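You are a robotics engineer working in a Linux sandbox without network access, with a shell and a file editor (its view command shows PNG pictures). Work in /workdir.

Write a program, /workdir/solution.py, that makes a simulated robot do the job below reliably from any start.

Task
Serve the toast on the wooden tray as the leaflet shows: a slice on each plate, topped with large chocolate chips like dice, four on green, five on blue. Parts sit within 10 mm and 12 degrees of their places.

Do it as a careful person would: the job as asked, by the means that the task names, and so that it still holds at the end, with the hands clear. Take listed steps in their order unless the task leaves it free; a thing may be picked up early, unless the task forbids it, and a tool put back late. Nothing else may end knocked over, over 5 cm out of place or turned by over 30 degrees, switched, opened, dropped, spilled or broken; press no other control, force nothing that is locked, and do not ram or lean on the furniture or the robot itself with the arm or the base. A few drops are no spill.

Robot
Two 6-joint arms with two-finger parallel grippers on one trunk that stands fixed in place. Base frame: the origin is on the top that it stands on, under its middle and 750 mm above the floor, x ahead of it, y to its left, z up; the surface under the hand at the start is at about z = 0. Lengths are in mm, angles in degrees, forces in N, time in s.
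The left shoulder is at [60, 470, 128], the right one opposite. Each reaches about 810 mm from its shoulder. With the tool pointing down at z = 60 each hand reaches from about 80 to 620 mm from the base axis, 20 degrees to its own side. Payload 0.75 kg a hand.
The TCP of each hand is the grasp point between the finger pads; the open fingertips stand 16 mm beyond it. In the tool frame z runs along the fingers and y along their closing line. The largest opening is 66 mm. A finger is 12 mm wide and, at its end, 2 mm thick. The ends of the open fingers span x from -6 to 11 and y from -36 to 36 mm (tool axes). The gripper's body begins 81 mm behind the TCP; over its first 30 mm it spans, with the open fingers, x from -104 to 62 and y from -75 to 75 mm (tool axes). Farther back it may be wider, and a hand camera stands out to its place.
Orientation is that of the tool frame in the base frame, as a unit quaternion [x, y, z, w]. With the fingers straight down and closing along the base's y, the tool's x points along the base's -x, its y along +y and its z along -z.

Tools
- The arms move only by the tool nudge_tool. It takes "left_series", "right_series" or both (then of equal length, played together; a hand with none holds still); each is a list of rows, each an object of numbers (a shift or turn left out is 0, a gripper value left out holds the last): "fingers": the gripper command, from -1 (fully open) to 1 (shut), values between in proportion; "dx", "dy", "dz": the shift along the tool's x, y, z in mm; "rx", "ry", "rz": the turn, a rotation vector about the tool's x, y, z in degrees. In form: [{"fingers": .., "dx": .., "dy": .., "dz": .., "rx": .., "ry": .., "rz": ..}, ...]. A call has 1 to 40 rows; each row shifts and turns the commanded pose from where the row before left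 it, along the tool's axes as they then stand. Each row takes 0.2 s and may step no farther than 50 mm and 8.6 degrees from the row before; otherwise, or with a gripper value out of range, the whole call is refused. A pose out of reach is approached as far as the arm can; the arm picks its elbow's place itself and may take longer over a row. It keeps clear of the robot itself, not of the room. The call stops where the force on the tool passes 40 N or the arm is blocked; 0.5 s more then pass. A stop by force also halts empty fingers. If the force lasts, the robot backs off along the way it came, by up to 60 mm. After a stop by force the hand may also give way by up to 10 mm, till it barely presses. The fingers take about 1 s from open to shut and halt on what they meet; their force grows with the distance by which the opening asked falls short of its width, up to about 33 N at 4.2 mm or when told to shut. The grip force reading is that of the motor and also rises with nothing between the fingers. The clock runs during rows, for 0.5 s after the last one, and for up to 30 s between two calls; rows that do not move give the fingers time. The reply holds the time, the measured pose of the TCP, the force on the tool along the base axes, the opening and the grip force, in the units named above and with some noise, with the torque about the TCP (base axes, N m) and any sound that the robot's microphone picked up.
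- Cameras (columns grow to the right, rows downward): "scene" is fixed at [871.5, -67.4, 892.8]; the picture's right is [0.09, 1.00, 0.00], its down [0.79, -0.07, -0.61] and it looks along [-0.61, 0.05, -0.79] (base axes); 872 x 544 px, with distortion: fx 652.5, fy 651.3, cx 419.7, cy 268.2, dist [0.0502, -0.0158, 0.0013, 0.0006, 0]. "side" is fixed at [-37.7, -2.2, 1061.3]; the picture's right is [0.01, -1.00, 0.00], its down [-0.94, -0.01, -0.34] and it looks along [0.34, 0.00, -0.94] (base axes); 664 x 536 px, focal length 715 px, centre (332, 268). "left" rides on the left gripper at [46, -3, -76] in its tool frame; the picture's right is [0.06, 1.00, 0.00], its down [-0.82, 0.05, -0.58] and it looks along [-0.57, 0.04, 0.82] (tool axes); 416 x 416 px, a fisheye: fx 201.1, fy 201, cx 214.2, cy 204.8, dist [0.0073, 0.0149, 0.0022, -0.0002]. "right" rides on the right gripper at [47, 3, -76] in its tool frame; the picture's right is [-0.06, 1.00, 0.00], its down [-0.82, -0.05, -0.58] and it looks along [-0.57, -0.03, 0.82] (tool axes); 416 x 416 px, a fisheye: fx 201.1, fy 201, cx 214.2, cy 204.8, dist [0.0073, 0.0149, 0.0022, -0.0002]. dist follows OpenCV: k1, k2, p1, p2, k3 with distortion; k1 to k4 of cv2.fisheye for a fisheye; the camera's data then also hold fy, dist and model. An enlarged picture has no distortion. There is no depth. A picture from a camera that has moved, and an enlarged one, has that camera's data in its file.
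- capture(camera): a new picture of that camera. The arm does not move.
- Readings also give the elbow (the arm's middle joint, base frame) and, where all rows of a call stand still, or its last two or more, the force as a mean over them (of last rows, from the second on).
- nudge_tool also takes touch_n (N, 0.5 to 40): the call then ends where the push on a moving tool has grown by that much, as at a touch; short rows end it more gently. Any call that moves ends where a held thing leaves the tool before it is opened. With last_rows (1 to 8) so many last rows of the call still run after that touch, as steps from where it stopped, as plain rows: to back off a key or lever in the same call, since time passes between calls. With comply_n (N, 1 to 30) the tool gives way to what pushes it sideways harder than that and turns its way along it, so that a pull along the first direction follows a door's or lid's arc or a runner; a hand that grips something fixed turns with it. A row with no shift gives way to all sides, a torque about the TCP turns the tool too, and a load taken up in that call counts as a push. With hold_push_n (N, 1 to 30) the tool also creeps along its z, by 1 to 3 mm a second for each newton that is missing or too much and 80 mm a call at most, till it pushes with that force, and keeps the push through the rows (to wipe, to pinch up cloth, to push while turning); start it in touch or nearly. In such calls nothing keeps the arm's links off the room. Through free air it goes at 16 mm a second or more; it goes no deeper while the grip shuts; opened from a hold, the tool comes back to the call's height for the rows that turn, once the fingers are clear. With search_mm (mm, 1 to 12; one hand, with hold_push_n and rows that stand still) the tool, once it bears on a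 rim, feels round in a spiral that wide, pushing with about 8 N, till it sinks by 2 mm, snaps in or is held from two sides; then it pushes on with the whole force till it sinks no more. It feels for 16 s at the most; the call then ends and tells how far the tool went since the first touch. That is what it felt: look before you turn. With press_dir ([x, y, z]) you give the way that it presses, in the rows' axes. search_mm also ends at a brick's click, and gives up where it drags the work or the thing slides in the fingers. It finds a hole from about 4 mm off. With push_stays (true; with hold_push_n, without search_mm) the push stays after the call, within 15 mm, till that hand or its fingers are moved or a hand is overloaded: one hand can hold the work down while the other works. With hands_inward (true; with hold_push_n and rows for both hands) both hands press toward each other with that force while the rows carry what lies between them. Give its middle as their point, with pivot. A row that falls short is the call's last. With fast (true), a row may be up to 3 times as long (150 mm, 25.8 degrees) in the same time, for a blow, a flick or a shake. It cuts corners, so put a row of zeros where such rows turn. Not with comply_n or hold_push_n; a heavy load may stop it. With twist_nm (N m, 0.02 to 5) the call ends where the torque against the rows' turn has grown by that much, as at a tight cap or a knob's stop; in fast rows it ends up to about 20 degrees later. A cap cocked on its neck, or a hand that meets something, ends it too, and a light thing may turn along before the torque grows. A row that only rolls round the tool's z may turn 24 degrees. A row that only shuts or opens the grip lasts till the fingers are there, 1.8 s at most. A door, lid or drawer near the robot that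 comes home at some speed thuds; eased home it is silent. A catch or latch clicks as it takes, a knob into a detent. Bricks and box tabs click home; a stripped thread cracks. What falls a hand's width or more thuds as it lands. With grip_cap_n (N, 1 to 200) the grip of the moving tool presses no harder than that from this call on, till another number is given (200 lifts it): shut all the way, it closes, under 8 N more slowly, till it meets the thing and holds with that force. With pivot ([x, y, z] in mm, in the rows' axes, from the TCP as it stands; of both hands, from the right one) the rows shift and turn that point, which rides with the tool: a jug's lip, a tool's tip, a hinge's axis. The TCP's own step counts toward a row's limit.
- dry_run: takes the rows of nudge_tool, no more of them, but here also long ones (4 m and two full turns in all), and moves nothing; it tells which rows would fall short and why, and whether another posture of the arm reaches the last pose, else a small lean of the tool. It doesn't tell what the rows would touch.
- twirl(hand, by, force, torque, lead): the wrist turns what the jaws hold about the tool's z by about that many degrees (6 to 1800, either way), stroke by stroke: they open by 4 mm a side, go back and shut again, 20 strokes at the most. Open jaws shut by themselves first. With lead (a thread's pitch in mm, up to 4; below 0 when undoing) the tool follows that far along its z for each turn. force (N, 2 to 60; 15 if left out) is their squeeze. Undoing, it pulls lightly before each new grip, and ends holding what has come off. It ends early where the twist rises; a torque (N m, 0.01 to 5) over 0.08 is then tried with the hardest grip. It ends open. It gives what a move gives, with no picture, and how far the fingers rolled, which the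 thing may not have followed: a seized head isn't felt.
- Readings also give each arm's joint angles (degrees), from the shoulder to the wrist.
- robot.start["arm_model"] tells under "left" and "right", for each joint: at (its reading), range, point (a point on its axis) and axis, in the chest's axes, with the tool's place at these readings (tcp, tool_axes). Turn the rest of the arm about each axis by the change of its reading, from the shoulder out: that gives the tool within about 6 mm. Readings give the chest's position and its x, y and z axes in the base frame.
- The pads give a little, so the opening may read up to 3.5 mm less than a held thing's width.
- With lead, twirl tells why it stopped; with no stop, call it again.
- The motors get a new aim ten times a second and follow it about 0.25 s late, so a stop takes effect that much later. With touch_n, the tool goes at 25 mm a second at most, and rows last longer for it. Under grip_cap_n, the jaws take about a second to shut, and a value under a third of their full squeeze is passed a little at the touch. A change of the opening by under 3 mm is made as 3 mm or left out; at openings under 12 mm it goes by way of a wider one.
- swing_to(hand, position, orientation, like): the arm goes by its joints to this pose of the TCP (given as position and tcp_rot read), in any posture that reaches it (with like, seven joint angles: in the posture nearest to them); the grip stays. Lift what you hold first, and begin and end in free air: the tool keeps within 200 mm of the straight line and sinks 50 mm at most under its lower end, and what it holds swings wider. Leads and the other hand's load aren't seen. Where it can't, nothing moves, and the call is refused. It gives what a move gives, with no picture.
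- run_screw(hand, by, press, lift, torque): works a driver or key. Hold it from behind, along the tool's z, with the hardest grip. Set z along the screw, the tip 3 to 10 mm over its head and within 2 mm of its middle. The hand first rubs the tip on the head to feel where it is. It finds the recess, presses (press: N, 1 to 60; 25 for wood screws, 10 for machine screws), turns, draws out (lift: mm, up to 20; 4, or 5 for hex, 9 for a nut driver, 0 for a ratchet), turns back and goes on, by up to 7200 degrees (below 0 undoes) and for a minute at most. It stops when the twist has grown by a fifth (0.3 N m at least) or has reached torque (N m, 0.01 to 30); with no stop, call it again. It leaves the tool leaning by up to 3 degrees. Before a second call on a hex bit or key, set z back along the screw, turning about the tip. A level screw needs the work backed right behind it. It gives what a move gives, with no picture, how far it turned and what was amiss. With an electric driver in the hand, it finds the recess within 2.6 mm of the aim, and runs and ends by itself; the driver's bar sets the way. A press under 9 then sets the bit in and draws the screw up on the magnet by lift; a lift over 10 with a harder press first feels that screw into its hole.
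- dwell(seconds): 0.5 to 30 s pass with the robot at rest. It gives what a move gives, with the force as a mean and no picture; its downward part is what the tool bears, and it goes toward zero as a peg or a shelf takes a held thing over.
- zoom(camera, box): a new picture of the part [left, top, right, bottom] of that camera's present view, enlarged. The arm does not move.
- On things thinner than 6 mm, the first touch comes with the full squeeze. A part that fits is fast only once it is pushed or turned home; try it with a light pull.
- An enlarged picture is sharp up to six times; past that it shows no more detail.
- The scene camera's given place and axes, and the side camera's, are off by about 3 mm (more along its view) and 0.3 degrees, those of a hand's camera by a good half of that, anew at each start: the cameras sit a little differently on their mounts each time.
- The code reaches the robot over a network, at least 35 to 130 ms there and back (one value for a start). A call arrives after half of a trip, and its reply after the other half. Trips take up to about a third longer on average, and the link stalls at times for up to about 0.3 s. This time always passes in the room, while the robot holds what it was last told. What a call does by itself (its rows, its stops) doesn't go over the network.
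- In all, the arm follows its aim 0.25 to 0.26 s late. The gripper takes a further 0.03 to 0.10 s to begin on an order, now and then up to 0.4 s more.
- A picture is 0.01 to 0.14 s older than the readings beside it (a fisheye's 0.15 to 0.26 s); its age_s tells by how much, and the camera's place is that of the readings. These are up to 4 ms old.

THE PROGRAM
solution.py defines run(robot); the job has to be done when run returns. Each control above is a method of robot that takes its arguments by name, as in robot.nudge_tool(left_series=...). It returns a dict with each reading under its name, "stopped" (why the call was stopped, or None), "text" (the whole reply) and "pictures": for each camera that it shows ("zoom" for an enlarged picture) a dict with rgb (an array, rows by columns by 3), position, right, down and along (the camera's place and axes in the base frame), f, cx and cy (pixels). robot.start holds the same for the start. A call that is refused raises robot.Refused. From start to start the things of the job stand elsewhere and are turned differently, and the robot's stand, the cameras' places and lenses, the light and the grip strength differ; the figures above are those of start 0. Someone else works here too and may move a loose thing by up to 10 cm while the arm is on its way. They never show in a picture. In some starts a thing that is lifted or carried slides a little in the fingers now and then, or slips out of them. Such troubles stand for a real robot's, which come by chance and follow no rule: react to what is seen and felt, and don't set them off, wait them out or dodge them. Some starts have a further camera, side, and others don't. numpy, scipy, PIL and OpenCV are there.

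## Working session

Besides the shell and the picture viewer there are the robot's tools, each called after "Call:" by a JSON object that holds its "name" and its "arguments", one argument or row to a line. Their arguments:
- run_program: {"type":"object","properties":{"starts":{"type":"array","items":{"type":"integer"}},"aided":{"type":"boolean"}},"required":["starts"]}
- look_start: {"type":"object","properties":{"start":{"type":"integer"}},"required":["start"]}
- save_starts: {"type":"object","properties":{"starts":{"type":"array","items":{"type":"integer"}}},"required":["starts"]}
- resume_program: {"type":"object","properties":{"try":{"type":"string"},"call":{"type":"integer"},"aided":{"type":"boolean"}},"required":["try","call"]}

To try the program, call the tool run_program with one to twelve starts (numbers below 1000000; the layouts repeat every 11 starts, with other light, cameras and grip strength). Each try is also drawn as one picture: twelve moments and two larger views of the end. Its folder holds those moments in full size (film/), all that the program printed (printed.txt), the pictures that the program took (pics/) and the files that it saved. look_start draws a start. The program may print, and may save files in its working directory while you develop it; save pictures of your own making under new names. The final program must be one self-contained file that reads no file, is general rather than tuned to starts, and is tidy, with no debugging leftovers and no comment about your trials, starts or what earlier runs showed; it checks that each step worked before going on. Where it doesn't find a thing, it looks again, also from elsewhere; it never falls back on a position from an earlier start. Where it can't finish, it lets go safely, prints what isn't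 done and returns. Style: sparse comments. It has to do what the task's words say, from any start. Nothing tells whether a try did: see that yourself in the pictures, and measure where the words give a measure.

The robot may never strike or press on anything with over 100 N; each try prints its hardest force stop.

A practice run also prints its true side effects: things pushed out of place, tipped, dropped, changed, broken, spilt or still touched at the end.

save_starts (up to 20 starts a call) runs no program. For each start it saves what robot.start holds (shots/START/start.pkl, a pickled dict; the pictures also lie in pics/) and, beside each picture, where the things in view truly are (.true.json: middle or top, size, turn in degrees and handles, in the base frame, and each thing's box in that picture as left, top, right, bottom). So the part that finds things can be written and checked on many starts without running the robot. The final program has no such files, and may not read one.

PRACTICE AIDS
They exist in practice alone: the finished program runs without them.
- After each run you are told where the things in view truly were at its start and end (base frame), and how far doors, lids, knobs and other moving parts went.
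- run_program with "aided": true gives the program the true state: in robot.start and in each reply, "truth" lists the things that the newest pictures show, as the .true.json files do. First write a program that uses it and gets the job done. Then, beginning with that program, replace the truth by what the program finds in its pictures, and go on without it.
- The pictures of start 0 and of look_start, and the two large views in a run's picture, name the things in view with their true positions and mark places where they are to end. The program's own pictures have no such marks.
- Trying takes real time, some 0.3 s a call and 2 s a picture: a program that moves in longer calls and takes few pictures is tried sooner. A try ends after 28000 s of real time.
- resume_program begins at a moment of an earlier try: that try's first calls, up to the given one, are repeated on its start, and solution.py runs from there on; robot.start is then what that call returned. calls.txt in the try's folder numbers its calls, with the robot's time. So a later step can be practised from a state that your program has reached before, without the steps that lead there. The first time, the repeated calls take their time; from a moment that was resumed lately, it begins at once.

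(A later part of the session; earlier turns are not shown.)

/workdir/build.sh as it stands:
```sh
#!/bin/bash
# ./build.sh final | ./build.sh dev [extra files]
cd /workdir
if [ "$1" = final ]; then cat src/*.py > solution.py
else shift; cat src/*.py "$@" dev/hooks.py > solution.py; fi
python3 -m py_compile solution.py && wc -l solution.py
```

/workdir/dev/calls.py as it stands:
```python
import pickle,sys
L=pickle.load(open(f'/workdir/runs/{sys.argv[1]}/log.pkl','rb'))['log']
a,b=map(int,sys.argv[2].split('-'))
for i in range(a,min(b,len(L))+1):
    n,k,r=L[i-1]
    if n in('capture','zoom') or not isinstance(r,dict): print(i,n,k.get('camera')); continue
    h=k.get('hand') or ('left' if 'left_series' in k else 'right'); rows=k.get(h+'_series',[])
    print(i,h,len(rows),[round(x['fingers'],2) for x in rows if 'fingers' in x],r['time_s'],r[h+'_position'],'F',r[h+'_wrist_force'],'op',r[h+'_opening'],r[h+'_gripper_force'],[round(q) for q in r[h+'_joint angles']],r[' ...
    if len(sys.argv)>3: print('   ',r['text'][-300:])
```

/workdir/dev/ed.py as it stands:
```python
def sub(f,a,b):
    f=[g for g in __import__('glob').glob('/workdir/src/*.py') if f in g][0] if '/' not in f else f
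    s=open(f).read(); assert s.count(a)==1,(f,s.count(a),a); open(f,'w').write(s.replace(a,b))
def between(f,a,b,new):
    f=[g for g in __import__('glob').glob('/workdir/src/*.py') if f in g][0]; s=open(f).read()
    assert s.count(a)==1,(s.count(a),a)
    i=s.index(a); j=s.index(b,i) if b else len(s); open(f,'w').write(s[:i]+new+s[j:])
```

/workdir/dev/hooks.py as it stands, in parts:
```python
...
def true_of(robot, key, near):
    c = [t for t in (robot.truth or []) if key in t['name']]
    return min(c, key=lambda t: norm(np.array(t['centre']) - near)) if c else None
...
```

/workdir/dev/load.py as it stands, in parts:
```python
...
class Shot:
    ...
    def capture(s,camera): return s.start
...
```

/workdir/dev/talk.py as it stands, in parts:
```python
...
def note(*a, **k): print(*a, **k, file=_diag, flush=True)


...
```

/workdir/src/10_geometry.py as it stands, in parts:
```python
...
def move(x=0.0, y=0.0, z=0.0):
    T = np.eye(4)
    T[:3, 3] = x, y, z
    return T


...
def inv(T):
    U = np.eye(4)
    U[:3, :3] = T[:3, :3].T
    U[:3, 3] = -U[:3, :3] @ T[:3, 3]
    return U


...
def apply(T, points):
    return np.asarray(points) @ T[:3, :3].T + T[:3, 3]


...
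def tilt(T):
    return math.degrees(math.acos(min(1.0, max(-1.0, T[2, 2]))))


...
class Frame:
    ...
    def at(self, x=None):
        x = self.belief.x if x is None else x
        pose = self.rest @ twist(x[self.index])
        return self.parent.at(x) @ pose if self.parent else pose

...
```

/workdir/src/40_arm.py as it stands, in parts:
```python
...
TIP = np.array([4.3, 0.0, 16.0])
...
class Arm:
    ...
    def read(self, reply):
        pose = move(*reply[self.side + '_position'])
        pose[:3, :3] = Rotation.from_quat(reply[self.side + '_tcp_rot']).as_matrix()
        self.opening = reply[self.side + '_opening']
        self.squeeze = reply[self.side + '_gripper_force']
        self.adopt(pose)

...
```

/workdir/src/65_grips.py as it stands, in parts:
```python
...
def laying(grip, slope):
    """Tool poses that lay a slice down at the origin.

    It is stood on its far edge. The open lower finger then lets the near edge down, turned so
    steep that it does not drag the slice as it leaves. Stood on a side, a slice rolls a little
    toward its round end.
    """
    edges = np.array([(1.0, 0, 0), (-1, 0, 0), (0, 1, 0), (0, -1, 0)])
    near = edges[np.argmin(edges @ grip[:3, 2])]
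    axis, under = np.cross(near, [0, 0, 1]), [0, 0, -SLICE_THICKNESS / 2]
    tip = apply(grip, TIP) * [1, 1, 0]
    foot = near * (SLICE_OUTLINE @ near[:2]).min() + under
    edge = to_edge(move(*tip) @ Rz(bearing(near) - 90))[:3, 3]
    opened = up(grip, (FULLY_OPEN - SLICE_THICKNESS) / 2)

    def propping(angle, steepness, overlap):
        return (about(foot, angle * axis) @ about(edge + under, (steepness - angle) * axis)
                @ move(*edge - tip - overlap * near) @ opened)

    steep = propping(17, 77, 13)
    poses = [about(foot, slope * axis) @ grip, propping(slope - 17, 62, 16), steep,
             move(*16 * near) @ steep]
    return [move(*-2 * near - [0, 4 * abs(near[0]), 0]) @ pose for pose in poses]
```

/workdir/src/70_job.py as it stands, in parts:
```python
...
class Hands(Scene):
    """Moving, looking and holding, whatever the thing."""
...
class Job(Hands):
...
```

```bash
cd /workdir; for s in 4 7 12 14 16 19; do echo "== $s"; grep -v "chip m" runs/027_start$s/diag.txt | grep -v "^   12\|^   2[0-9] " | cut -c1-150; done
```

```text
== 4
l op 5.9/24.0 -> 3.2/23.5 h-130 l45 [46 p17] green [ 2.1 -2.7  0. ] T [ 3.5 -1.6] z5-24 y-105 t0
r op 5.6/24.2 -> 3.1/24.0 h120 l45 [76 p24] blue [0.5 1.1 0.2] T [1.4 0.7] z5-24 y-87 t0
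l op 11.7/1.6 -> 11.7/1.7 h-114 l40 [94 p30] side misses ['green plate']

   66 tip [ 9.  5. 66.] c [12. -4. 33.] t39 foot 16.0 pl [-2. -1.]
   66 tip [ 3.  4. 61.] c [ 9. -4. 32.] t37 foot 16.0 pl [-2. -1.]
   66 tip [ -4. -14.  21.] c [ 5.  2. 16.] t17 foot 17.0 pl [ 1. -2.]
   66 tip [ -6. -30.  19.] c [  3. -13.  14.] t16 foot 16.0 pl [ 1. -2.]
   66 tip [ -7. -31.  44.] c [ 4. -9.  0.] t1 foot 16.0 pl [ 1. -2.]
   66 tip [ 8. -1. 88.] c [-9. -4.  0.] t1 foot 16.0 pl [-2. -1.]
[113 p40] slice [0.5 5.1 2.  1.4 1.8 0.9] T [0.8 3.3] z16-31 y-179 t179
[124 p42] slice [1.6 0.3 2.  1.1 2.  0.6] T [ 1.1 -0.8] z16-31 y-180 t179
[136 p44] slice [ 1.7 -1.   2.2  1.3  1.9 -0.4] T [ 0.8 -2.8] z16-31 y-180 t179
[147 p46] green [1.5 1.2 2. ] T [-0.   1.1] z5-24 y-107 t0
l op 11.7/1.8 -> 11.7/1.1 h-90 l37 [165 p52] side misses ['slice']

   66 tip [ 7. -2. 64.] c [12. -4. 33.] t37 foot 17.0 pl [-1. -1.]
   66 tip [ 3.  1. 61.] c [ 9. -2. 33.] t38 foot 16.0 pl [-1. -1.]
   66 tip [-14.  -1.  21.] c [ 1. -3. 19.] t20 foot 16.0 pl [-1. -1.]
   66 tip [-31.  -1.  22.] c [-11.  -3.  14.] t16 foot 16.0 pl [-1. -1.]
   66 tip [-31.  -1.  42.] c [-6. -2.  1.] t0 foot 16.0 pl [-1. -1.]
   66 tip [-9. -4. 85.] c [-6. -2.  1.] t0 foot 16.0 pl [-1. -1.]
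[184 p62] slice [-0.9  4.9  2.4  1.1  1.5 -0.9] T [-0.7  3.5] z16-30 y179 t180
[279 p76] refit dish 0.21->0.97
== 7
l op 5.3/28.0 -> 3.3/27.7 h-131 l45 [47 p17] green [ 1.8 -1.3  0.4] T [1.5 0.7] z5-24 y174 t0
r op 4.0/27.6 -> 2.6/28.9 h130 l45 [72 p23] right misses ['rack']
[82 p24] blue [-2.3  3.2 -0.1] T [-1.8  2.3] z5-24 y-121 t0
l op 11.6/2.4 -> 11.6/1.7 h-111 l47 
   66 tip [-0.  5. 62.] c [11. -1. 29.] t32 foot 16.0 pl [ 2. -0.]
   66 tip [-5.  7. 47.] c [ 8. -1. 27.] t29 foot 16.0 pl [ 2. -0.]
   66 tip [ -6. -14.  21.] c [ 2.  6. 17.] t16 foot 17.0 pl [0. 2.]
   66 tip [ -6. -28.  21.] c [ 1. -7. 15.] t16 foot 16.0 pl [0. 2.]
   66 tip [ -6. -30.  44.] c [ 0. -7.  1.] t1 foot 16.0 pl [0. 3.]
   66 tip [-8. 19. 83.] c [ 0. -7.  1.] t1 foot 16.0 pl [0. 3.]
[120 p40] slice [ 1.1  6.9  2.1  1.2 -0.7  0.9] T [1.5 7. ] z16-31 y-180 t179
[131 p42] slice [2.6 3.3 2.2 1.9 0.8 1.2] T [3.  3.2] z16-31 y-179 t179
l op 11.6/2.0 -> 11.6/1.8 h-90 l52 
   66 tip [-12.  -2.  53.] c [ 4. -2. 22.] t24 foot 16.0 pl [ 1. -3.]
   66 tip [-10.  -5.  31.] c [ 5. -4. 20.] t20 foot 17.0 pl [ 1. -3.]
   66 tip [-15.  -2.  22.] c [ 1. -3. 20.] t22 foot 16.0 pl [ 1. -3.]
   66 tip [-31.  -2.  20.] c [-9. -3. 15.] t16 foot 16.0 pl [ 1. -3.]
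   66 tip [-31.  -1.  42.] c [-7. -3.  1.] t1 foot 16.0 pl [ 2. -2.]
   66 tip [ 4.  2. 86.] c [-7. -3.  1.] t1 foot 16.0 pl [ 2. -2.]
[169 p58] slice [-3.3  8.8  3.3  1.6  1.1  0.9] T [-2.6  7.5] z16-31 y0 t1
[180 p60] slice [-1.5  3.3  4.5  1.9  2.2  0.8] T [-1.   1.7] z16-30 y1 t1
== 12
l op 5.9/24.9 -> 3.3/25.1 h-50 l44 [50 p17] green [ 2.7 -0.5  0.2] T [ 2.5 -0.6] z5-24 y10 t0
r op 5.6/24.6 -> 3.0/24.7 h129 l45 [79 p24] blue [-1.4  2.8  0.3] T [-0.6  1.8] z5-24 y141 t0
l op 11.6/1.4 -> 11.6/1.6 h-65 l39 
   66 tip [ 9. -5. 69.] c [11.  1. 36.] t41 foot 17.0 pl [-6.  2.]
   66 tip [ 4. -2. 59.] c [ 6.  3. 33.] t38 foot 17.0 pl [-6.  2.]
   66 tip [-4. 15. 21.] c [ 2.  1. 18.] t18 foot 17.0 pl [2. 6.]
   66 tip [-4. 30. 22.] c [ 2. 11.  1.] t0 foot 16.0 pl [2. 6.]
   66 tip [-4. 30. 43.] c [ 2. 11.  1.] t0 foot 16.0 pl [2. 6.]
   66 tip [17. 12. 85.] c [ 2. 11.  1.] t0 foot 16.0 pl [2. 6.]
[120 p40] slice [ 2.3  3.9  2.3  1.5  0.2 -0.3] T [1.9 1.7] z16-30 y-1 t0
l op 11.6/1.5 -> 11.6/1.9 h-46 l46 
   66 tip [-11. -10.  69.] c [  1. -11.  36.] t40 foot 17.0 pl [1. 6.]
   66 tip [-12.  -4.  60.] c [ 0. -7. 33.] t38 foot 16.0 pl [1. 6.]
   66 tip [-10.  14.  21.] c [ 2.  1. 18.] t17 foot 18.0 pl [1. 6.]
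   66 tip [-10.  30.  22.] c [-1. 12.  1.] t1 foot 16.0 pl [1. 6.]
   66 tip [-11.  30.  45.] c [-1. 12.  1.] t1 foot 16.0 pl [1. 6.]
   66 tip [-7. -6. 85.] c [-1. 12.  1.] t1 foot 16.0 pl [1. 6.]
[161 p57] slice [-2.4  6.   2.3  2.   1.8  4.4] T [-2.5  5.9] z16-30 y3 t1
r op 16.2/5.0 -> 16.2/5.5 h158 l24 [236 p67] refit rack 0.70->0.84
r op 16.2/5.5 -> 16.2/5.0 h-157 l1 [283 p73] right misses ['dish']
== 14
l op 4.4/33.0 -> 2.9/33.3 h-130 l45 [47 p17] green [-2.2 -0.6  0.3] T [-2.3 -1.2] z5-24 y-28 t0
r op 5.1/32.6 -> 3.3/32.9 h140 l45 [78 p24] blue [-2.2  1.4  0.1] T [-1.8 -0.5] z5-24 y-74 t0
l op 11.9/1.5 -> 11.9/1.1 h-115 l39 
   65 tip [ 7.  7. 69.] c [17.  8. 33.] t39 foot 17.0 pl [3. 7.]
   65 tip [ 3.  6. 59.] c [14.  8. 31.] t37 foot 16.0 pl [3. 7.]
   65 tip [ -7. -14.  20.] c [-8.  6. 17.] t18 foot 17.0 pl [-7.  3.]
   65 tip [ -7. -30.  20.] c [-6. -5.  0.] t1 foot 16.0 pl [-7.  3.]
   65 tip [ -6. -30.  43.] c [-6. -5.  0.] t1 foot 16.0 pl [-7.  3.]
   65 tip [ 6.  0. 86.] c [-5.  6.  0.] t1 foot 16.0 pl [3. 7.]
[117 p40] slice [-2.1  6.4  1.3  1.2  0.4  1.9] T [-2.7  4.2] z16-30 y-178 t179
l op 11.7/1.4 -> 11.7/1.7 h-91 l37 
   66 tip [ 7.  2. 68.] c [16.  8. 34.] t39 foot 16.0 pl [4. 7.]
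   66 tip [ 2.  1. 59.] c [12.  8. 33.] t38 foot 16.0 pl [4. 7.]
   66 tip [-15.   1.  22.] c [ 5.  7. 18.] t18 foot 17.0 pl [4. 7.]
   66 tip [-30.   2.  22.] c [-3.  8.  1.] t1 foot 16.0 pl [4. 7.]
   66 tip [-31.   2.  42.] c [-3.  8.  1.] t1 foot 16.0 pl [4. 7.]
   66 tip [-9. -4. 85.] c [-3.  8.  1.] t1 foot 16.0 pl [4. 7.]
[154 p56] slice [-2.3  5.7  2.4  0.7  0.7  1.4] T [-1.4  3.8] z16-30 y-178 t179
== 16
[16 p10] refit rack 0.55->0.98
l op 5.1/30.2 -> 3.0/30.3 h-131 l44 [49 p17] green [-3.5 -0.4  0.4] T [-3.6 -0.9] z5-24 y153 t0
r op 5.1/29.7 -> 3.0/30.0 h131 l44 [72 p23] right misses ['rack']
[82 p24] blue [-1.8  3.8  0.1] T [-2.2  3.5] z5-24 y161 t0
[93 p26] blue [0.4 0.5 1.8] T [-0.5  0.9] z5-24 y162 t0
l op 11.5/1.7 -> 11.5/1.4 h-111 l47 
   66 tip [-1.  5. 62.] c [ 8.  2. 28.] t32 foot 16.0 pl [ 1. -0.]
   66 tip [-6.  6. 46.] c [ 6.  3. 25.] t29 foot 16.0 pl [ 1. -0.]
   66 tip [ -4. -15.  20.] c [-1.  4. 16.] t16 foot 17.0 pl [0. 1.]
   66 tip [ -4. -30.  20.] c [ -2. -11.  14.] t16 foot 16.0 pl [0. 1.]
   66 tip [ -5. -31.  43.] c [-0. -8.  0.] t1 foot 16.0 pl [0. 1.]
   66 tip [-10.  17.  85.] c [-0. -8.  0.] t1 foot 16.0 pl [0. 1.]
[131 p42] slice [-2.9  6.6  0.9  1.6  0.6  4.1] T [-3.1  5.8] z16-31 y-176 t179
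[142 p44] slice [-1.1  2.2  1.2  1.1  0.9  2.8] T [-1.8  1. ] z16-30 y-177 t179
l op 11.5/1.7 -> 11.5/1.4 h-90 l53 [161 p50] side misses ['slice']

   66 tip [-11.   0.  54.] c [ 5.  2. 23.] t24 foot 17.0 pl [2. 1.]
   66 tip [-12.  -2.  32.] c [ 5.  0. 19.] t19 foot 17.0 pl [2. 1.]
   66 tip [-16.  -0.  21.] c [ 4.  1. 16.] t16 foot 17.0 pl [2. 1.]
   66 tip [-32.  -0.  20.] c [-11.   2.  15.] t16 foot 16.0 pl [2. 1.]
   66 tip [-31.  -1.  41.] c [-7.  1.  1.] t1 foot 16.0 pl [2. 1.]
   66 tip [ 4. -4. 86.] c [1. 7. 1.] t1 foot 16.0 pl [ 1. -2.]
[180 p60] slice [0.7 6.9 2.2 1.8 0.7 2.2] T [0.3 6.7] z16-30 y2 t1
[192 p62] slice [ 1.8  3.8  2.1  0.7 -0.5  2.7] T [2.1 4. ] z16-30 y3 t1
r op 16.3/6.6 -> 16.3/6.6 h105 l1 [336 p81] refit rack 0.64->0.77
== 19
l op 5.5/33.1 -> 2.9/33.2 h50 l44 [48 p17] green [-0.3  1.6  0. ] T [0. 1.] z5-24 y43 t0
r op 5.0/32.8 -> 2.9/32.6 h130 l45 [78 p24] blue [-1.7  2.8  0.4] T [-1.  2.] z5-24 y-42 t0
l op 11.5/1.7 -> 11.5/1.8 h-69 l47 
   66 tip [-3. -4. 61.] c [ 8. -2. 28.] t30 foot 17.0 pl [-1. -1.]
   66 tip [-5. -5. 46.] c [ 8. -3. 25.] t26 foot 17.0 pl [-1. -1.]
   66 tip [-3. 14. 21.] c [-2. -4. 16.] t15 foot 18.0 pl [-1.  1.]
   66 tip [-4. 31. 20.] c [-3. 12. 14.] t15 foot 16.0 pl [-1.  1.]
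   66 tip [-4. 31. 42.] c [-3.  9.  1.] t1 foot 16.0 pl [-1.  1.]
   66 tip [18.  8. 85.] c [-3.  9.  1.] t1 foot 16.0 pl [-1.  1.]
[120 p40] slice [-2.2  7.2  2.4  2.3  1.8  1.3] T [-2.   6.3] z16-31 y1 t1
[131 p42] slice [-1.8  4.8  2.6  1.6  1.3 -0.1] T [-2.   3.3] z16-30 y-1 t1
l op 11.5/1.6 -> 11.5/1.8 h-51 l52 
   66 tip [ -1. -10.  57.] c [ 8. -1. 27.] t29 foot 17.0 pl [-1. -1.]
   66 tip [-10.   5.  45.] c [-0. -7. 25.] t27 foot 17.0 pl [-1.  1.]
   66 tip [-11.  14.  19.] c [-1. -3. 15.] t14 foot 18.0 pl [-1.  1.]
   66 tip [-11.  30.  22.] c [-3. 13. 15.] t17 foot 16.0 pl [-1.  1.]
   66 tip [-11.  30.  48.] c [-2. 10.  1.] t1 foot 16.0 pl [-1.  1.]
   66 tip [-8. -4. 85.] c [-2. 10.  1.] t1 foot 16.0 pl [-1.  1.]
[169 p58] slice [-2.   8.6  1.7  2.7  0.8  1.2] T [-2.   8.3] z16-31 y0 t1
[180 p60] slice [-0.7  3.3  2.4  2.6 -1.3  1.2] T [-1.   2.3] z16-31 y2 t1
```

View /workdir/runs/027_start4/film.png

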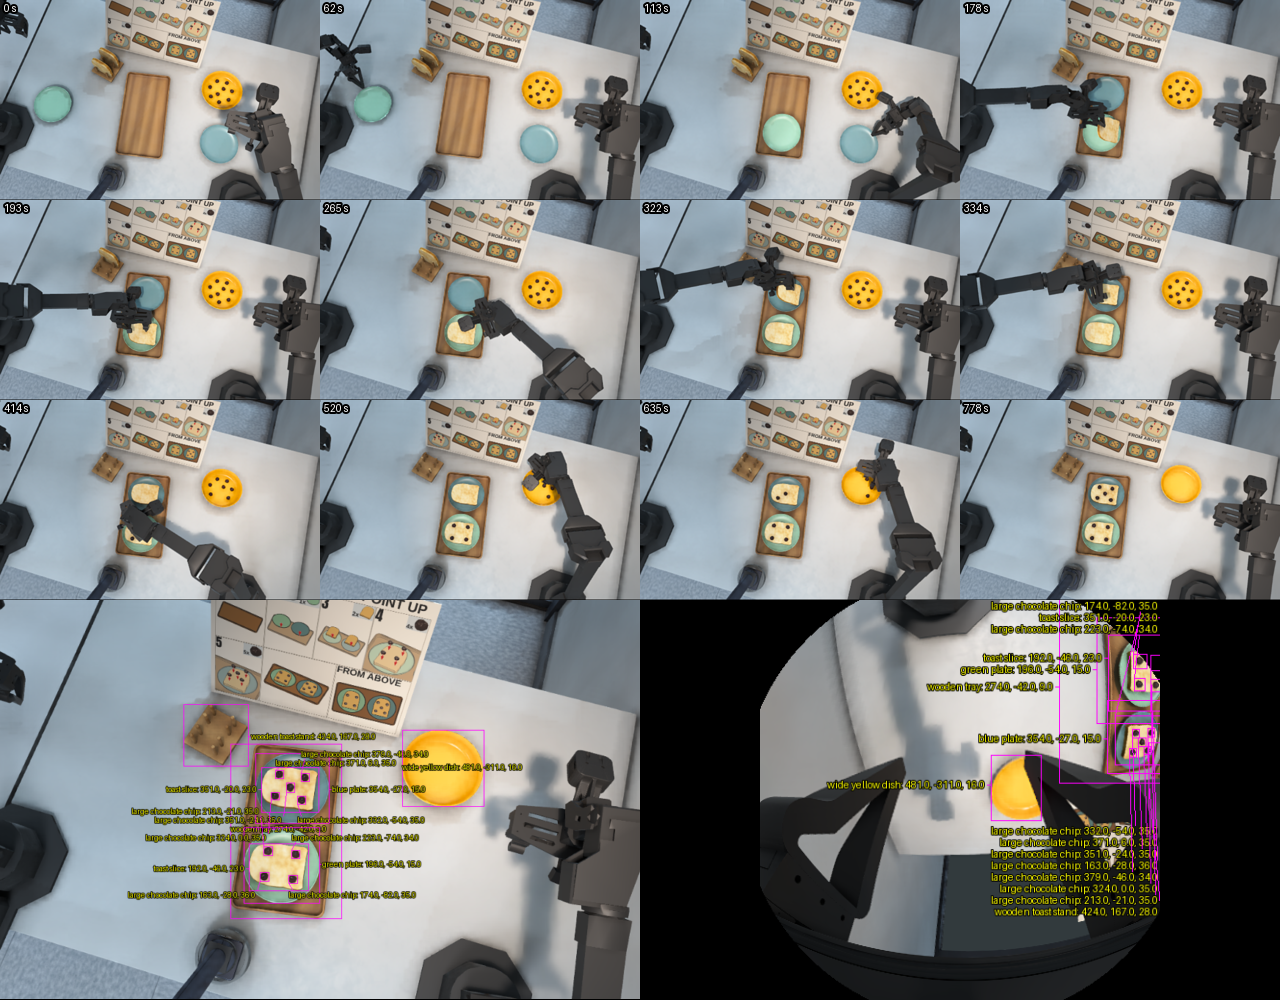

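```bash
cd /workdir && cat dev/moves.py | head -30; for s in 4 12 16; do echo == $s; python3 dev/moves.py 027_start$s 0-500 dish | cut -c1-150; done; python3 dev/calls.py 027_start4 256-280 | cut -c1-200
```

```text
"""python3 dev/moves.py RUN [from-to calls] [key] : true changes of things between pictures"""
import pickle,sys,numpy as np
L=pickle.load(open(f'/workdir/runs/{sys.argv[1]}/log.pkl','rb'))['log']
a,b=map(int,sys.argv[2].split('-')) if len(sys.argv)>2 else (0,9999)
keys=sys.argv[3:] or ['plate','tray','dish','stand']
last={};p=0
for i,(n,k,r) in enumerate(L,1):
    if n!='capture': continue
    p+=1; out=[]
    for t in r['truth']:
        if not any(q in t['name'] for q in keys): continue
        old=last.setdefault(t['name'],[])
        many='slice' in t['name'] or 'chip' in t['name']
        if not old or min(np.linalg.norm(np.subtract(t['centre'],o)) for o in (old if many else old[-1:]))>1.5:
            old.append(t['centre']); out.append(f"{t['name'].split()[-2 if 'plate' in t['name'] else -1]} {[int(v) for v in t['centre']]} y{t['yaw']:.0f} t{t['tilt']}")
    if out and a<=i<=b: print(i,f'p{p}',k['camera'],*out)
== 4
1 p1 left dish [457, -321, 16] y-84 t0
202 p65 right dish [461, -318, 16] y-85 t0
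223 p68 right dish [466, -318, 16] y-85 t0
246 p71 right dish [470, -319, 16] y-86 t0
270 p74 right dish [473, -319, 16] y-87 t0
318 p84 right dish [475, -315, 16] y-87 t0
393 p93 right dish [478, -314, 16] y-87 t0
== 12
21 p11 left dish [531, -251, 16] y-52 t0
192 p62 right dish [532, -246, 16] y-52 t0
217 p65 right dish [532, -243, 16] y-52 t0
238 p68 right dish [532, -240, 16] y-52 t0
262 p71 right dish [530, -238, 16] y-51 t0
274 p72 right dish [532, -238, 16] y-51 t0
323 p78 right dish [530, -242, 16] y-51 t0
345 p81 right dish [532, -239, 16] y-52 t0
370 p84 right dish [534, -236, 16] y-52 t0
== 16
1 p1 left dish [439, -389, 16] y-90 t0
264 p73 right dish [443, -387, 16] y-91 t0
285 p76 right dish [445, -386, 16] y-91 t0
380 p88 right dish [449, -387, 16] y-90 t0
256 right 4 [] 475.3 [471.2, -281.3, 40.1] F [0.1, 0.6, 1.0] op 24.1 0.1 [23, 26, 0, 90, 5, 64, 113] 
257 right 2 [] 476.3 [473.7, -280.5, 35.4] F [-3.1, -1.0, 0.5] op 24.1 0.1 [23, 27, 0, 90, 5, 64, 113] 
258 right 2 [] 477.2 [474.3, -279.3, 33.7] F [-0.6, -1.2, 1.4] op 24.1 0.0 [23, 27, 0, 90, 5, 64, 113] 
259 right 2 [] 478.2 [472.1, -281.1, 31.6] F [-0.6, -0.3, 0.8] op 24.1 0.1 [23, 27, 0, 90, 5, 64, 113] 
260 right 2 [] 479.2 [472.4, -280.5, 32.3] F [3.5, 1.3, -1.3] op 24.1 0.0 [23, 27, 0, 90, 5, 64, 113] 
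261 right 2 [] 480.1 [473.3, -280.2, 28.1] F [0.1, 0.3, 1.6] op 24.1 0.1 [23, 27, 0, 91, 5, 62, 113] 
262 right 2 [] 481.1 [472.2, -280.9, 22.0] F [-2.9, -1.1, 3.7] op 24.1 0.1 [23, 28, 0, 91, 5, 62, 114] 
263 right 2 [] 482.1 [472.2, -280.9, 21.9] F [0.9, 0.8, 2.0] op 24.1 0.3 [23, 28, 0, 91, 5, 62, 114] 
264 right 2 [1.0] 483.9 [472.0, -280.3, 22.0] F [1.6, 0.3, 0.7] op 16.0 5.5 [23, 28, 0, 91, 5, 62, 114] 
265 right 1 [] 484.6 [472.0, -280.3, 22.0] F [1.8, 0.3, 0.5] op 16.0 6.1 [23, 28, 0, 91, 5, 62, 114] 
266 right 1 [] 485.4 [472.0, -280.2, 22.0] F [1.6, 1.0, -0.2] op 16.0 5.7 [23, 28, 0, 91, 5, 62, 114] 
267 right 1 [] 486.2 [472.0, -280.2, 22.0] F [2.3, 0.4, 0.2] op 16.0 6.2 [23, 28, 0, 91, 5, 62, 114] 
268 right 7 [] 488.2 [471.7, -280.2, 67.5] F [1.6, 0.1, -2.2] op 16.0 6.1 [23, 24, 0, 87, 5, 70, 114] 
269 right 24 [] 493.7 [224.7, -82.1, 93.4] F [1.6, 1.1, -0.9] op 16.0 6.2 [65, 17, 0, 94, 5, 71, 110] 
270 capture right
271 right 5 [] 496.0 [223.8, -85.0, 63.4] F [0.3, 0.7, 0.9] op 16.0 5.7 [65, 19, 0, 97, 5, 66, 110] 
272 right 2 [] 496.9 [223.5, -86.0, 55.7] F [1.6, 0.3, 1.8] op 16.0 6.4 [65, 20, 0, 97, 5, 65, 110] 
273 right 3 [] 498.1 [223.0, -86.8, 48.0] F [0.7, 1.4, 1.2] op 16.0 5.9 [65, 20, 0, 98, 5, 64, 110] 
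274 right 2 [0.24] 499.3 [222.8, -87.1, 46.8] F [1.2, 0.9, 2.2] op 25.0 0.1 [65, 20, 0, 98, 5, 64, 110] 
275 right 5 [] 500.9 [222.4, -85.8, 81.6] F [0.0, 0.5, -2.8] op 25.0 0.1 [65, 18, 0, 95, 5, 70, 110] 
276 right 26 [-1.0] 506.7 [198.7, -34.6, 127.8] F [-0.8, -3.7, -0.9] op 66.1 0.0 [70, 23, 0, 78, 5, 82, -1] 
277 capture right
278 right 38 [0.24] 516.2 [491.6, -301.1, 61.8] F [0.5, 0.0, 0.3] op 24.1 0.1 [19, 28, 0, 83, 5, 72, -130] 
279 capture right
280 left 1 [] 517.5 [303.4, 446.3, 296.9] F [1.2, 0.1, -0.5] op 66.1 0.1 [8, -20, 0, 97, -4, 103, 7] 
```

```bash
cd /workdir && cat > /tmp/e.py <<'EOF'
exec(open('/workdir/dev/ed.py').read())
sub('65_', "move(*16 * near) @ steep]", "move(*10 * near) @ steep]")
sub('/workdir/dev/talk.py', "SPY = 1", "SPY = 0")
EOF
python3 /tmp/e.py; cat > dev/xchip.py <<'EOF'

_cg = chip_grip; _H = [0.0, 0]
def chip_grip(lean): return move(z=_H[0]) @ _cg(lean)
_pc = Job.pick_chip
def _pick(s, *a):
    _H[1] += 1; _H[0] = [0, 1, 2, 3][_H[1] % 4]
    return _pc(s, *a)
Job.pick_chip = _pick
_pn = Hands.pinch
def _pinch(s, arm, thing, *a, **k):
    if thing is not s.chip: return _pn(s, arm, thing, *a, **k)
    def dish():
        t = true_of(s.robot, 'dish', np.zeros(3)); return np.array(t['centre']) if t else np.zeros(3)
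    d0 = dish(); s.robot.capture(camera=arm.side); d1 = dish()
    T = arm.at(); tip = apply(inv(s.dish.at()), apply(T, TIP)); F = s.robot.last[arm.side + '_wrist_force'][2]
    rad = T[:3, :3].T @ (apply(T, TIP) - s.dish.at()[:3, 3])
    try: _pn(s, arm, thing, *a, **k)
    finally:
        s.robot.capture(camera=arm.side); d2 = dish()
        note(f'\nX h{_H[0]} z{tip[2] - s.dish.floor:.1f} lean{180 - tilt(T):.0f} F{F} rad{rad[:2].round()} down{(T[:3, :3].T @ (d1 - d0))[:2].round()} shut{(T[:3, :3].T @ (d2 - d1))[:2].round()} op{arm.opening}', end=' ')
Hands.pinch = _pinch
EOF
./build.sh dev dev/talk.py dev/xchip.py
```

```text
1855 solution.py
```

Call:
{"name": "run_program", "arguments": {
  "starts": [4,12,16,13],
  "aided": true
}}

```text
start 4: the program ran to its end; ended at 663 s after 371 calls; force stops 0; side effects: none; picture: runs/028_start4/film.png
truly, at the start (base frame, mm): wooden tray middle [273.0, -42.0, 9.0], turned -170.0 degrees; green plate middle [206.0, 325.0, 10.0], turned -108.0 degrees; toast slice middle [399.0, 173.0, 67.0], turned -104.0 degrees; large chocolate chip middle [471.0, -366.0, 10.0], turned -84.0 degrees; large chocolate chip middle [501.0, -338.0, 10.0], turned -37.0 degrees; large chocolate chip middle [498.0, -297.0, 10.0], turned 10.0 degrees; large chocolate chip middle [464.0, -274.0, 10.0], turned 57.0 degrees; blue plate middle [242.0, -360.0, 10.0], turned -67.0 degrees; toast slice middle [450.0, 161.0, 67.0], turned -104.0 degrees; large chocolate chip middle [425.0, -286.0, 10.0], turned 104.0 degrees; large chocolate chip middle [410.0, -324.0, 10.0], turned 151.0 degrees; large chocolate chip middle [431.0, -360.0, 10.0], turned -162.0 degrees; large chocolate chip middle [471.0, -330.0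, 10.0], turned -115.0 degrees; large chocolate chip middle [442.0, -312.0, 10.0], turned -68.0 degrees; wooden toast stand middle [424.0, 167.0, 28.0], turned -104.0 degrees; wide yellow dish middle [457.0, -321.0, 16.0], turned -84.0 degrees
truly, at the end (base frame, mm): wooden tray middle [274.0, -42.0, 9.0], turned -170.0 degrees; green plate middle [195.0, -58.0, 15.0], turned -95.0 degrees; toast slice middle [192.0, -50.0, 23.0], turned -169.0 degrees; large chocolate chip middle [335.0, -59.0, 35.0], turned -42.0 degrees; large chocolate chip middle [325.0, -6.0, 35.0], turned -12.0 degrees; large chocolate chip middle [356.0, -27.0, 35.0], turned 55.0 degrees; large chocolate chip middle [222.0, -76.0, 34.0], turned 106.0 degrees; blue plate middle [356.0, -31.0, 15.0], turned -77.0 degrees; toast slice middle [355.0, -26.0, 23.0], turned -171.0 degrees; large chocolate chip middle [174.0, -86.0, 35.0], turned 149.0 degrees; large chocolate chip middle [164.0, -33.0, 35.0], turned -150.0 degrees; large chocolate chip middle [382.0, -50.0, 35.0], turned -120.0 degrees; large chocolate chip middle [377.0, 4.0, 35.0], turned -56.0 degrees; large chocolate chip middle [210.0, -24.0, 35.0], turned -24.0 degrees; wide yellow dish middle [473.0, -314.0, 16.0], turned -84.0 degrees; wooden toast stand middle [424.0, 167.0, 28.0], turned -104.0 degrees
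The toast is served.
calls 371 pics 84 time 662.9

start 12: the program ran to its end; ended at 316 s after 185 calls; force stops 0; side effects: none; picture: runs/028_start12/film.png
truly, at the start (base frame, mm): wooden tray middle [281.0, 12.0, 9.0], turned 83.0 degrees; green plate middle [158.0, 305.0, 10.0], turned 86.0 degrees; toast slice middle [351.0, 328.0, 67.0], turned -94.0 degrees; large chocolate chip middle [567.0, -281.0, 10.0], turned -52.0 degrees; large chocolate chip middle [578.0, -242.0, 10.0], turned -5.0 degrees; large chocolate chip middle [553.0, -209.0, 10.0], turned 42.0 degrees; large chocolate chip middle [512.0, -208.0, 10.0], turned 89.0 degrees; blue plate middle [148.0, -307.0, 10.0], turned -19.0 degrees; toast slice middle [403.0, 325.0, 67.0], turned -94.0 degrees; large chocolate chip middle [486.0, -239.0, 10.0], turned 136.0 degrees; large chocolate chip middle [494.0, -279.0, 10.0], turned -177.0 degrees; large chocolate chip middle [530.0, -298.0, 10.0], turned -130.0 degrees; large chocolate chip middle [548.0, -251.0, 10.0], turned -83.0 degrees; large chocolate chip middle [514.0, -251.0, 10.0], turned -36.0 degrees; leaflet middle [569.0, 142.0, 133.0], turned -92.0 degrees; wooden toast stand middle [377.0, 326.0, 28.0], turned -94.0 degrees
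truly, at the end (base frame, mm): wooden tray middle [281.0, 12.0, 9.0], turned 83.0 degrees; green plate middle [288.0, 90.0, 15.0], turned -90.0 degrees; toast slice middle [351.0, 328.0, 67.0], turned -94.0 degrees; large chocolate chip middle [567.0, -281.0, 10.0], turned -52.0 degrees; large chocolate chip middle [578.0, -242.0, 10.0], turned -5.0 degrees; large chocolate chip middle [553.0, -209.0, 10.0], turned 42.0 degrees; large chocolate chip middle [512.0, -208.0, 10.0], turned 89.0 degrees; blue plate middle [273.0, -69.0, 15.0], turned 45.0 degrees; toast slice middle [403.0, 333.0, 67.0], turned -93.0 degrees; large chocolate chip middle [486.0, -239.0, 10.0], turned 136.0 degrees; large chocolate chip middle [494.0, -279.0, 10.0], turned -177.0 degrees; large chocolate chip middle [530.0, -298.0, 10.0], turned -130.0 degrees; large chocolate chip middle [548.0, -251.0, 10.0], turned -83.0 degrees; large chocolate chip middle [514.0, -251.0, 10.0], turned -36.0 degrees; wooden toast stand middle [377.0, 326.0, 28.0], turned -94.0 degrees; wide yellow dish middle [531.0, -251.0, 16.0], turned -52.0 degrees
slice on the green plate: the slice has slipped out; looking again
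slice on the green plate: the slice lies where it cannot be gripped; looking again
slice on the green plate: the slice lies where it cannot be gripped; looking again
slice on the green plate: the slice lies where it cannot be gripped; looking again
slice on the green plate: the slice lies where it cannot be gripped; looking again
slice on the green plate: the slice lies where it cannot be gripped; looking again
slice on the green plate: the slice lies where it cannot be gripped; looking again
Stopped: no success with: slice on the green plate
Not done: slice on the green plate, slice on the blue plate, chip 1 on green, chip 2 on green, chip 3 on green, chip 4 on green, chip 1 on blue, chip 2 on blue, chip 3 on blue, chip 4 on blue, chip 5 on blue
calls 185 pics 54 time 315.5

start 16: the program ran to its end; ended at 831 s after 408 calls; force stops 0; side effects: none; picture: runs/028_start16/film.png
truly, at the start (base frame, mm): wooden tray middle [269.0, 9.0, 9.0], turned -15.0 degrees; green plate middle [179.0, 287.0, 10.0], turned -48.0 degrees; toast slice middle [413.0, 270.0, 67.0], turned -106.0 degrees; large chocolate chip middle [448.0, -435.0, 10.0], turned -90.0 degrees; large chocolate chip middle [481.0, -411.0, 10.0], turned -43.0 degrees; large chocolate chip middle [482.0, -370.0, 10.0], turned 4.0 degrees; large chocolate chip middle [451.0, -344.0, 10.0], turned 51.0 degrees; blue plate middle [166.0, -261.0, 10.0], turned 12.0 degrees; toast slice middle [463.0, 256.0, 67.0], turned -106.0 degrees; large chocolate chip middle [411.0, -351.0, 10.0], turned 98.0 degrees; large chocolate chip middle [392.0, -387.0, 10.0], turned 145.0 degrees; large chocolate chip middle [408.0, -424.0, 10.0], turned -168.0 degrees; large chocolate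 chip middle [452.0, -400.0, 10.0], turned -121.0 degrees; large chocolate chip middle [425.0, -379.0, 10.0], turned -74.0 degrees; wide yellow dish middle [439.0, -389.0, 16.0], turned -90.0 degrees; leaflet middle [616.0, -14.0, 133.0], turned -89.0 degrees
truly, at the end (base frame, mm): wooden tray middle [269.0, 9.0, 9.0], turned -15.0 degrees; green plate middle [192.0, 30.0, 15.0], turned 138.0 degrees; toast slice middle [193.0, 36.0, 23.0], turned 168.0 degrees; large chocolate chip middle [380.0, 12.0, 35.0], turned 13.0 degrees; large chocolate chip middle [330.0, 22.0, 35.0], turned 31.0 degrees; large chocolate chip middle [347.0, -12.0, 35.0], turned 33.0 degrees; large chocolate chip middle [207.0, 2.0, 35.0], turned 111.0 degrees; blue plate middle [348.0, -14.0, 15.0], turned 149.0 degrees; toast slice middle [350.0, -7.0, 23.0], turned -12.0 degrees; large chocolate chip middle [161.0, 14.0, 35.0], turned 159.0 degrees; large chocolate chip middle [174.0, 66.0, 35.0], turned -125.0 degrees; large chocolate chip middle [366.0, -41.0, 35.0], turned -124.0 degrees; large chocolate chip middle [318.0, -31.0, 35.0], turned -74.0 degrees; large chocolate chip middle [221.0, 55.0, 35.0], turned 1.0 degrees; wide yellow dish middle [443.0, -388.0, 16.0], turned -91.0 degrees; wooden toast stand middle [438.0, 263.0, 28.0], turned -106.0 degrees
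The toast is served.
calls 408 pics 88 time 830.6

start 13: the program ran to its end; ended at 755 s after 405 calls; force stops 0; side effects: none; picture: runs/028_start13/film.png
truly, at the start (base frame, mm): wooden tray middle [287.0, 28.0, 9.0], turned 177.0 degrees; green plate middle [172.0, 271.0, 10.0], turned -28.0 degrees; toast slice middle [374.0, 240.0, 67.0], turned -90.0 degrees; large chocolate chip middle [486.0, -421.0, 10.0], turned -115.0 degrees; large chocolate chip middle [526.0, -413.0, 10.0], turned -68.0 degrees; large chocolate chip middle [544.0, -376.0, 10.0], turned -21.0 degrees; large chocolate chip middle [527.0, -339.0, 10.0], turned 26.0 degrees; blue plate middle [150.0, -197.0, 10.0], turned 11.0 degrees; toast slice middle [426.0, 239.0, 67.0], turned -90.0 degrees; large chocolate chip middle [487.0, -329.0, 10.0], turned 73.0 degrees; large chocolate chip middle [455.0, -354.0, 10.0], turned 120.0 degrees; large chocolate chip middle [454.0, -395.0, 10.0], turned 167.0 degrees; large chocolate chip middle [504.0, -390.0, 10.0], turned -146.0 degrees; large chocolate chip middle [489.0, -360.0, 10.0], turned -99.0 degrees; wooden toast stand middle [400.0, 239.0, 28.0], turned -90.0 degrees; leaflet middle [634.0, -11.0, 133.0], turned -90.0 degrees
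truly, at the end (base frame, mm): wooden tray middle [287.0, 28.0, 9.0], turned 177.0 degrees; green plate middle [205.0, 32.0, 15.0], turned 145.0 degrees; toast slice middle [203.0, 40.0, 23.0], turned 177.0 degrees; large chocolate chip middle [229.0, 61.0, 35.0], turned -24.0 degrees; large chocolate chip middle [223.0, 8.0, 34.0], turned -6.0 degrees; large chocolate chip middle [367.0, 24.0, 35.0], turned 25.0 degrees; large chocolate chip middle [344.0, 50.0, 35.0], turned 71.0 degrees; blue plate middle [367.0, 24.0, 15.0], turned -11.0 degrees; toast slice middle [366.0, 26.0, 23.0], turned -6.0 degrees; large chocolate chip middle [394.0, 51.0, 34.0], turned 164.0 degrees; large chocolate chip middle [389.0, -5.0, 35.0], turned -166.0 degrees; large chocolate chip middle [178.0, 65.0, 35.0], turned -119.0 degrees; large chocolate chip middle [177.0, 10.0, 35.0], turned -86.0 degrees; large chocolate chip middle [340.0, -1.0, 35.0], turned -36.0 degrees; wide yellow dish middle [500.0, -373.0, 16.0], turned -116.0 degrees; wooden toast stand middle [400.0, 239.0, 28.0], turned -90.0 degrees
The toast is served.
calls 405 pics 88 time 755.4
```

```bash
cd /workdir && for s in 4 16 13; do echo == $s; grep "^X" runs/028_start$s/diag.txt | sed 's/ h-\?[0-9]* l[0-9]* \[.*T / T/; s/ r op [^ ]*//' | cut -c1-140; done; for s in 4 16 13; do grep "slice \[" runs/028_start$s/diag.txt | sed 's/.*\] slice/slice/'; done; cat runs/028_start12/diag.txt | head; python3 dev/moves.py 028_start12 0-200 slice stand green| cut -c1-200
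```

```text
== 4
X h1 z1.3 lean0 F-0.5 rad[-20.  43.] down[0. 0.] shut[ 1. -3.] op14.9 -> 14.9/6.2 T[-1.8  1. ] z30-41 y-160 t1
X h2 z2.2 lean0 F-0.7 rad[-15.   3.] down[0. 0.] shut[0. 0.] op16.0 -> 16.0/6.1 T[-2.9  1.8] z29-41 y-34 t1
X h3 z2.9 lean0 F0.1 rad[ 35. -32.] down[0. 0.] shut[0. 0.] op14.8 -> 14.8/5.4 T[-1.1  1. ] z29-40 y139 t1
X h0 z0.6 lean0 F1.2 rad[46.  6.] down[0. 0.] shut[1. 3.] op16.0 -> 16.0/5.6 T[-0.1  2.5] z29-40 y96 t1
X h1 z1.2 lean0 F-0.5 rad[ 23. -42.] down[0. 0.] shut[0. 0.] op14.9 -> 14.9/5.4 T[2.4 0.5] z29-41 y45 t0
X h2 z-0.1 lean1 F-0.2 rad[-5. 45.] down[0. 0.] shut[-1.  3.] op15.1 -> 15.1/5.0 T[-0.5 -0.4] z29-41 y-22 t0
X h3 z3.2 lean12 F-0.9 rad[-18.  -5.] down[0. 0.] shut[0. 0.] op15.5 -> 15.5/5.3 T[4.4 0.4] z29-41 y-66 t0
X h0 z1.4 lean0 F2.6 rad[41. 21.] down[0. 0.] shut[-1. -5.] op16.2 -> 16.2/6.1 T[ 0.1 -0.3] z29-40 y-52 t0
X h1 z2.0 lean0 F1.0 rad[10. 45.] down[0. 0.] shut[ 1. -5.] op14.9 -> 14.9/5.4 T[-0.   0.4] z29-41 y-130 t0
== 16
X h1 z2.4 lean0 F-1.5 rad[-34.  32.] down[0. 0.] shut[0. 0.] op15.0 -> 15.0/6.4 T[-1.5  3.5] z29-41 y-110 t1
X h2 z3.2 lean0 F-0.5 rad[-16.   1.] down[0. 0.] shut[0. 0.] op15.6 -> 15.6/4.3 T[-1.3  5. ] z29-41 y16 t1
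X h3 z3.2 lean0 F-0.9 rad[-45.   5.] down[0. 0.] shut[0. 0.] op15.6 -> 15.6/6.9 T[-0.6  3.9] z29-40 y174 t1
X h0 z-0.2 lean1 F1.0 rad[-32. -33.] down[0. 0.] shut[-1. -3.] op16.1 -> 16.1/5.7 T[-1.1  4.2] z29-40 y126 t1
X h1 z1.3 lean0 F0.1 rad[30. 39.] down[0. 0.] shut[0. 0.] op16.3 -> 16.3/5.0 T[0.7 0.2] z29-41 y48 t1
X h2 z2.8 lean0 F-0.4 rad[ 46. -14.] down[0. 0.] shut[0. 0.] op14.5 -> 14.5/7.5 h115 l1 [318 p71] refit rack 0.58->0.86
X h3 z4.1 lean12 F-0.8 rad[-46. -15.] down[0. 0.] shut[0. 0.] op15.2 -> 15.0/6.7 T[1.4 4.6] z30-41 y28 t1
X h0 z0.1 lean0 F0.9 rad[-7. 15.] down[0. 0.] shut[-0.  2.] op16.1 -> 16.1/5.8 T[0.7 1. ] z29-40 y-59 t1
X h1 z2.1 lean0 F-0.3 rad[-45.  -8.] down[0. 0.] shut[0. 0.] op16.1 -> 16.1/6.9 T[1.6 3.8] z29-40 y-109 t1
== 13
X h1 z1.4 lean0 F-0.8 rad[-16.  43.] down[0. 0.] shut[0. 0.] op15.0 -> 15.0/4.1 T[-5.8  4.2] z30-41 y-116 t1
X h2 z1.8 lean0 F-0.7 rad[24. 40.] down[0. 0.] shut[0. 0.] op16.3 -> 16.3/4.9 T[-2.6  2.9] z29-41 y-21 t1
X h3 z3.5 lean0 F-0.7 rad[15.  5.] down[0. 0.] shut[0. 0.] op14.7 -> 14.7/5.2 T[-3.9  3.3] z29-40 y-83 t1
X h0 z0.5 lean0 F-0.3 rad[48. -7.] down[0. 0.] shut[0. 0.] op15.5 -> 15.5/6.6 T[-5.9  3.7] z29-40 y-3 t1
X h1 z3.3 lean11 F-1.3 rad[-47. -11.] down[1. 0.] shut[0. 0.] op15.7 -> 15.7/5.8 T[-0.9  0.2] z29-41 y28 t1
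X h2 z2.7 lean12 F-0.8 rad[-42.  27.] down[0. 0.] shut[0. 0.] op14.6 -> 14.6/8.2 T[-1.2 -2. ] z29-40 y74 t1
X h3 z6.0 lean24 F-0.7 rad[29. 26.] down[0. 0.] shut[-1.  1.] op15.0 -> 14.9/7.3 T[0.6 1.6] z29-40 y167 t1
X h0 z-0.3 lean0 F0.1 rad[-16.  -6.] down[1. 1.] shut[ 0. -4.] op16.0 -> 16.0/7.5 T[-2.6  0.8] z30-41 y-33 t1
X h1 z2.4 lean12 F-0.5 rad[ 41. -16.] down[0. 0.] shut[0. 0.] op15.8 -> 15.8/7.2 T[-1.4 -0.6] z29-41 y-163 t1
slice [-0.8  4.6  1.8  1.3  1.5  1.1] T [-1.1  3.7] z16-30 y-179 t179
slice [ 1.7  0.8  2.2  0.7  0.7 -0.6] T [ 1.5 -1. ] z17-30 y179 t180
slice [1.1 4.4 1.1 1.1 0.8 2.9] T [0.6 3.7] z16-30 y-177 t179
slice [-1.5  7.3  1.8  1.5  0.8  0.2] T [-1.8  7.1] z16-30 y0 t1
slice [1.4 3.4 2.  1.3 1.2 2.8] T [1.4 2.8] z16-30 y3 t1
slice [-2.6  6.   1.8  1.9  0.4  0.5] T [-2.6  5.9] z16-31 y-180 t179
slice [-2.1  0.2  2.7 -0.9 -0.1 -2.2] T [-2.  -0.6] z16-30 y-3 t1
l op 5.6/25.5 -> 3.3/24.8 h-50 l44 [50 p17] green [ 2.9 -2.4  0.3] T [ 2.7 -2.6] z5-24 y7 t0
r op 5.3/25.2 -> 3.0/25.0 h130 l45 [81 p24] blue [-0.4  2.6  0.2] T [0.4 1.9] z5-24 y142 t0
l op 11.6/1.5 [124 p31] scene misses ['slice']
[125 p32] side misses ['slice']
[134 p35] scene misses ['slice']
[135 p36] side misses ['slice']
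[144 p39] scene misses ['slice']
[145 p40] side misses ['slice']
[154 p43] scene misses ['slice']
[155 p44] side misses ['slice']
1 p1 left green [158, 305, 10] y86 t0 slice [351, 328, 67] y-94 t90 slice [403, 325, 67] y-94 t90 stand [377, 326, 28] y-94 t0
34 p13 left green [155, 306, 45] y88 t17
37 p14 scene green [289, 94, 49] y-89 t19
50 p17 left green [288, 90, 15] y-90 t0
114 p27 scene slice [403, 333, 67] y-93 t90
```

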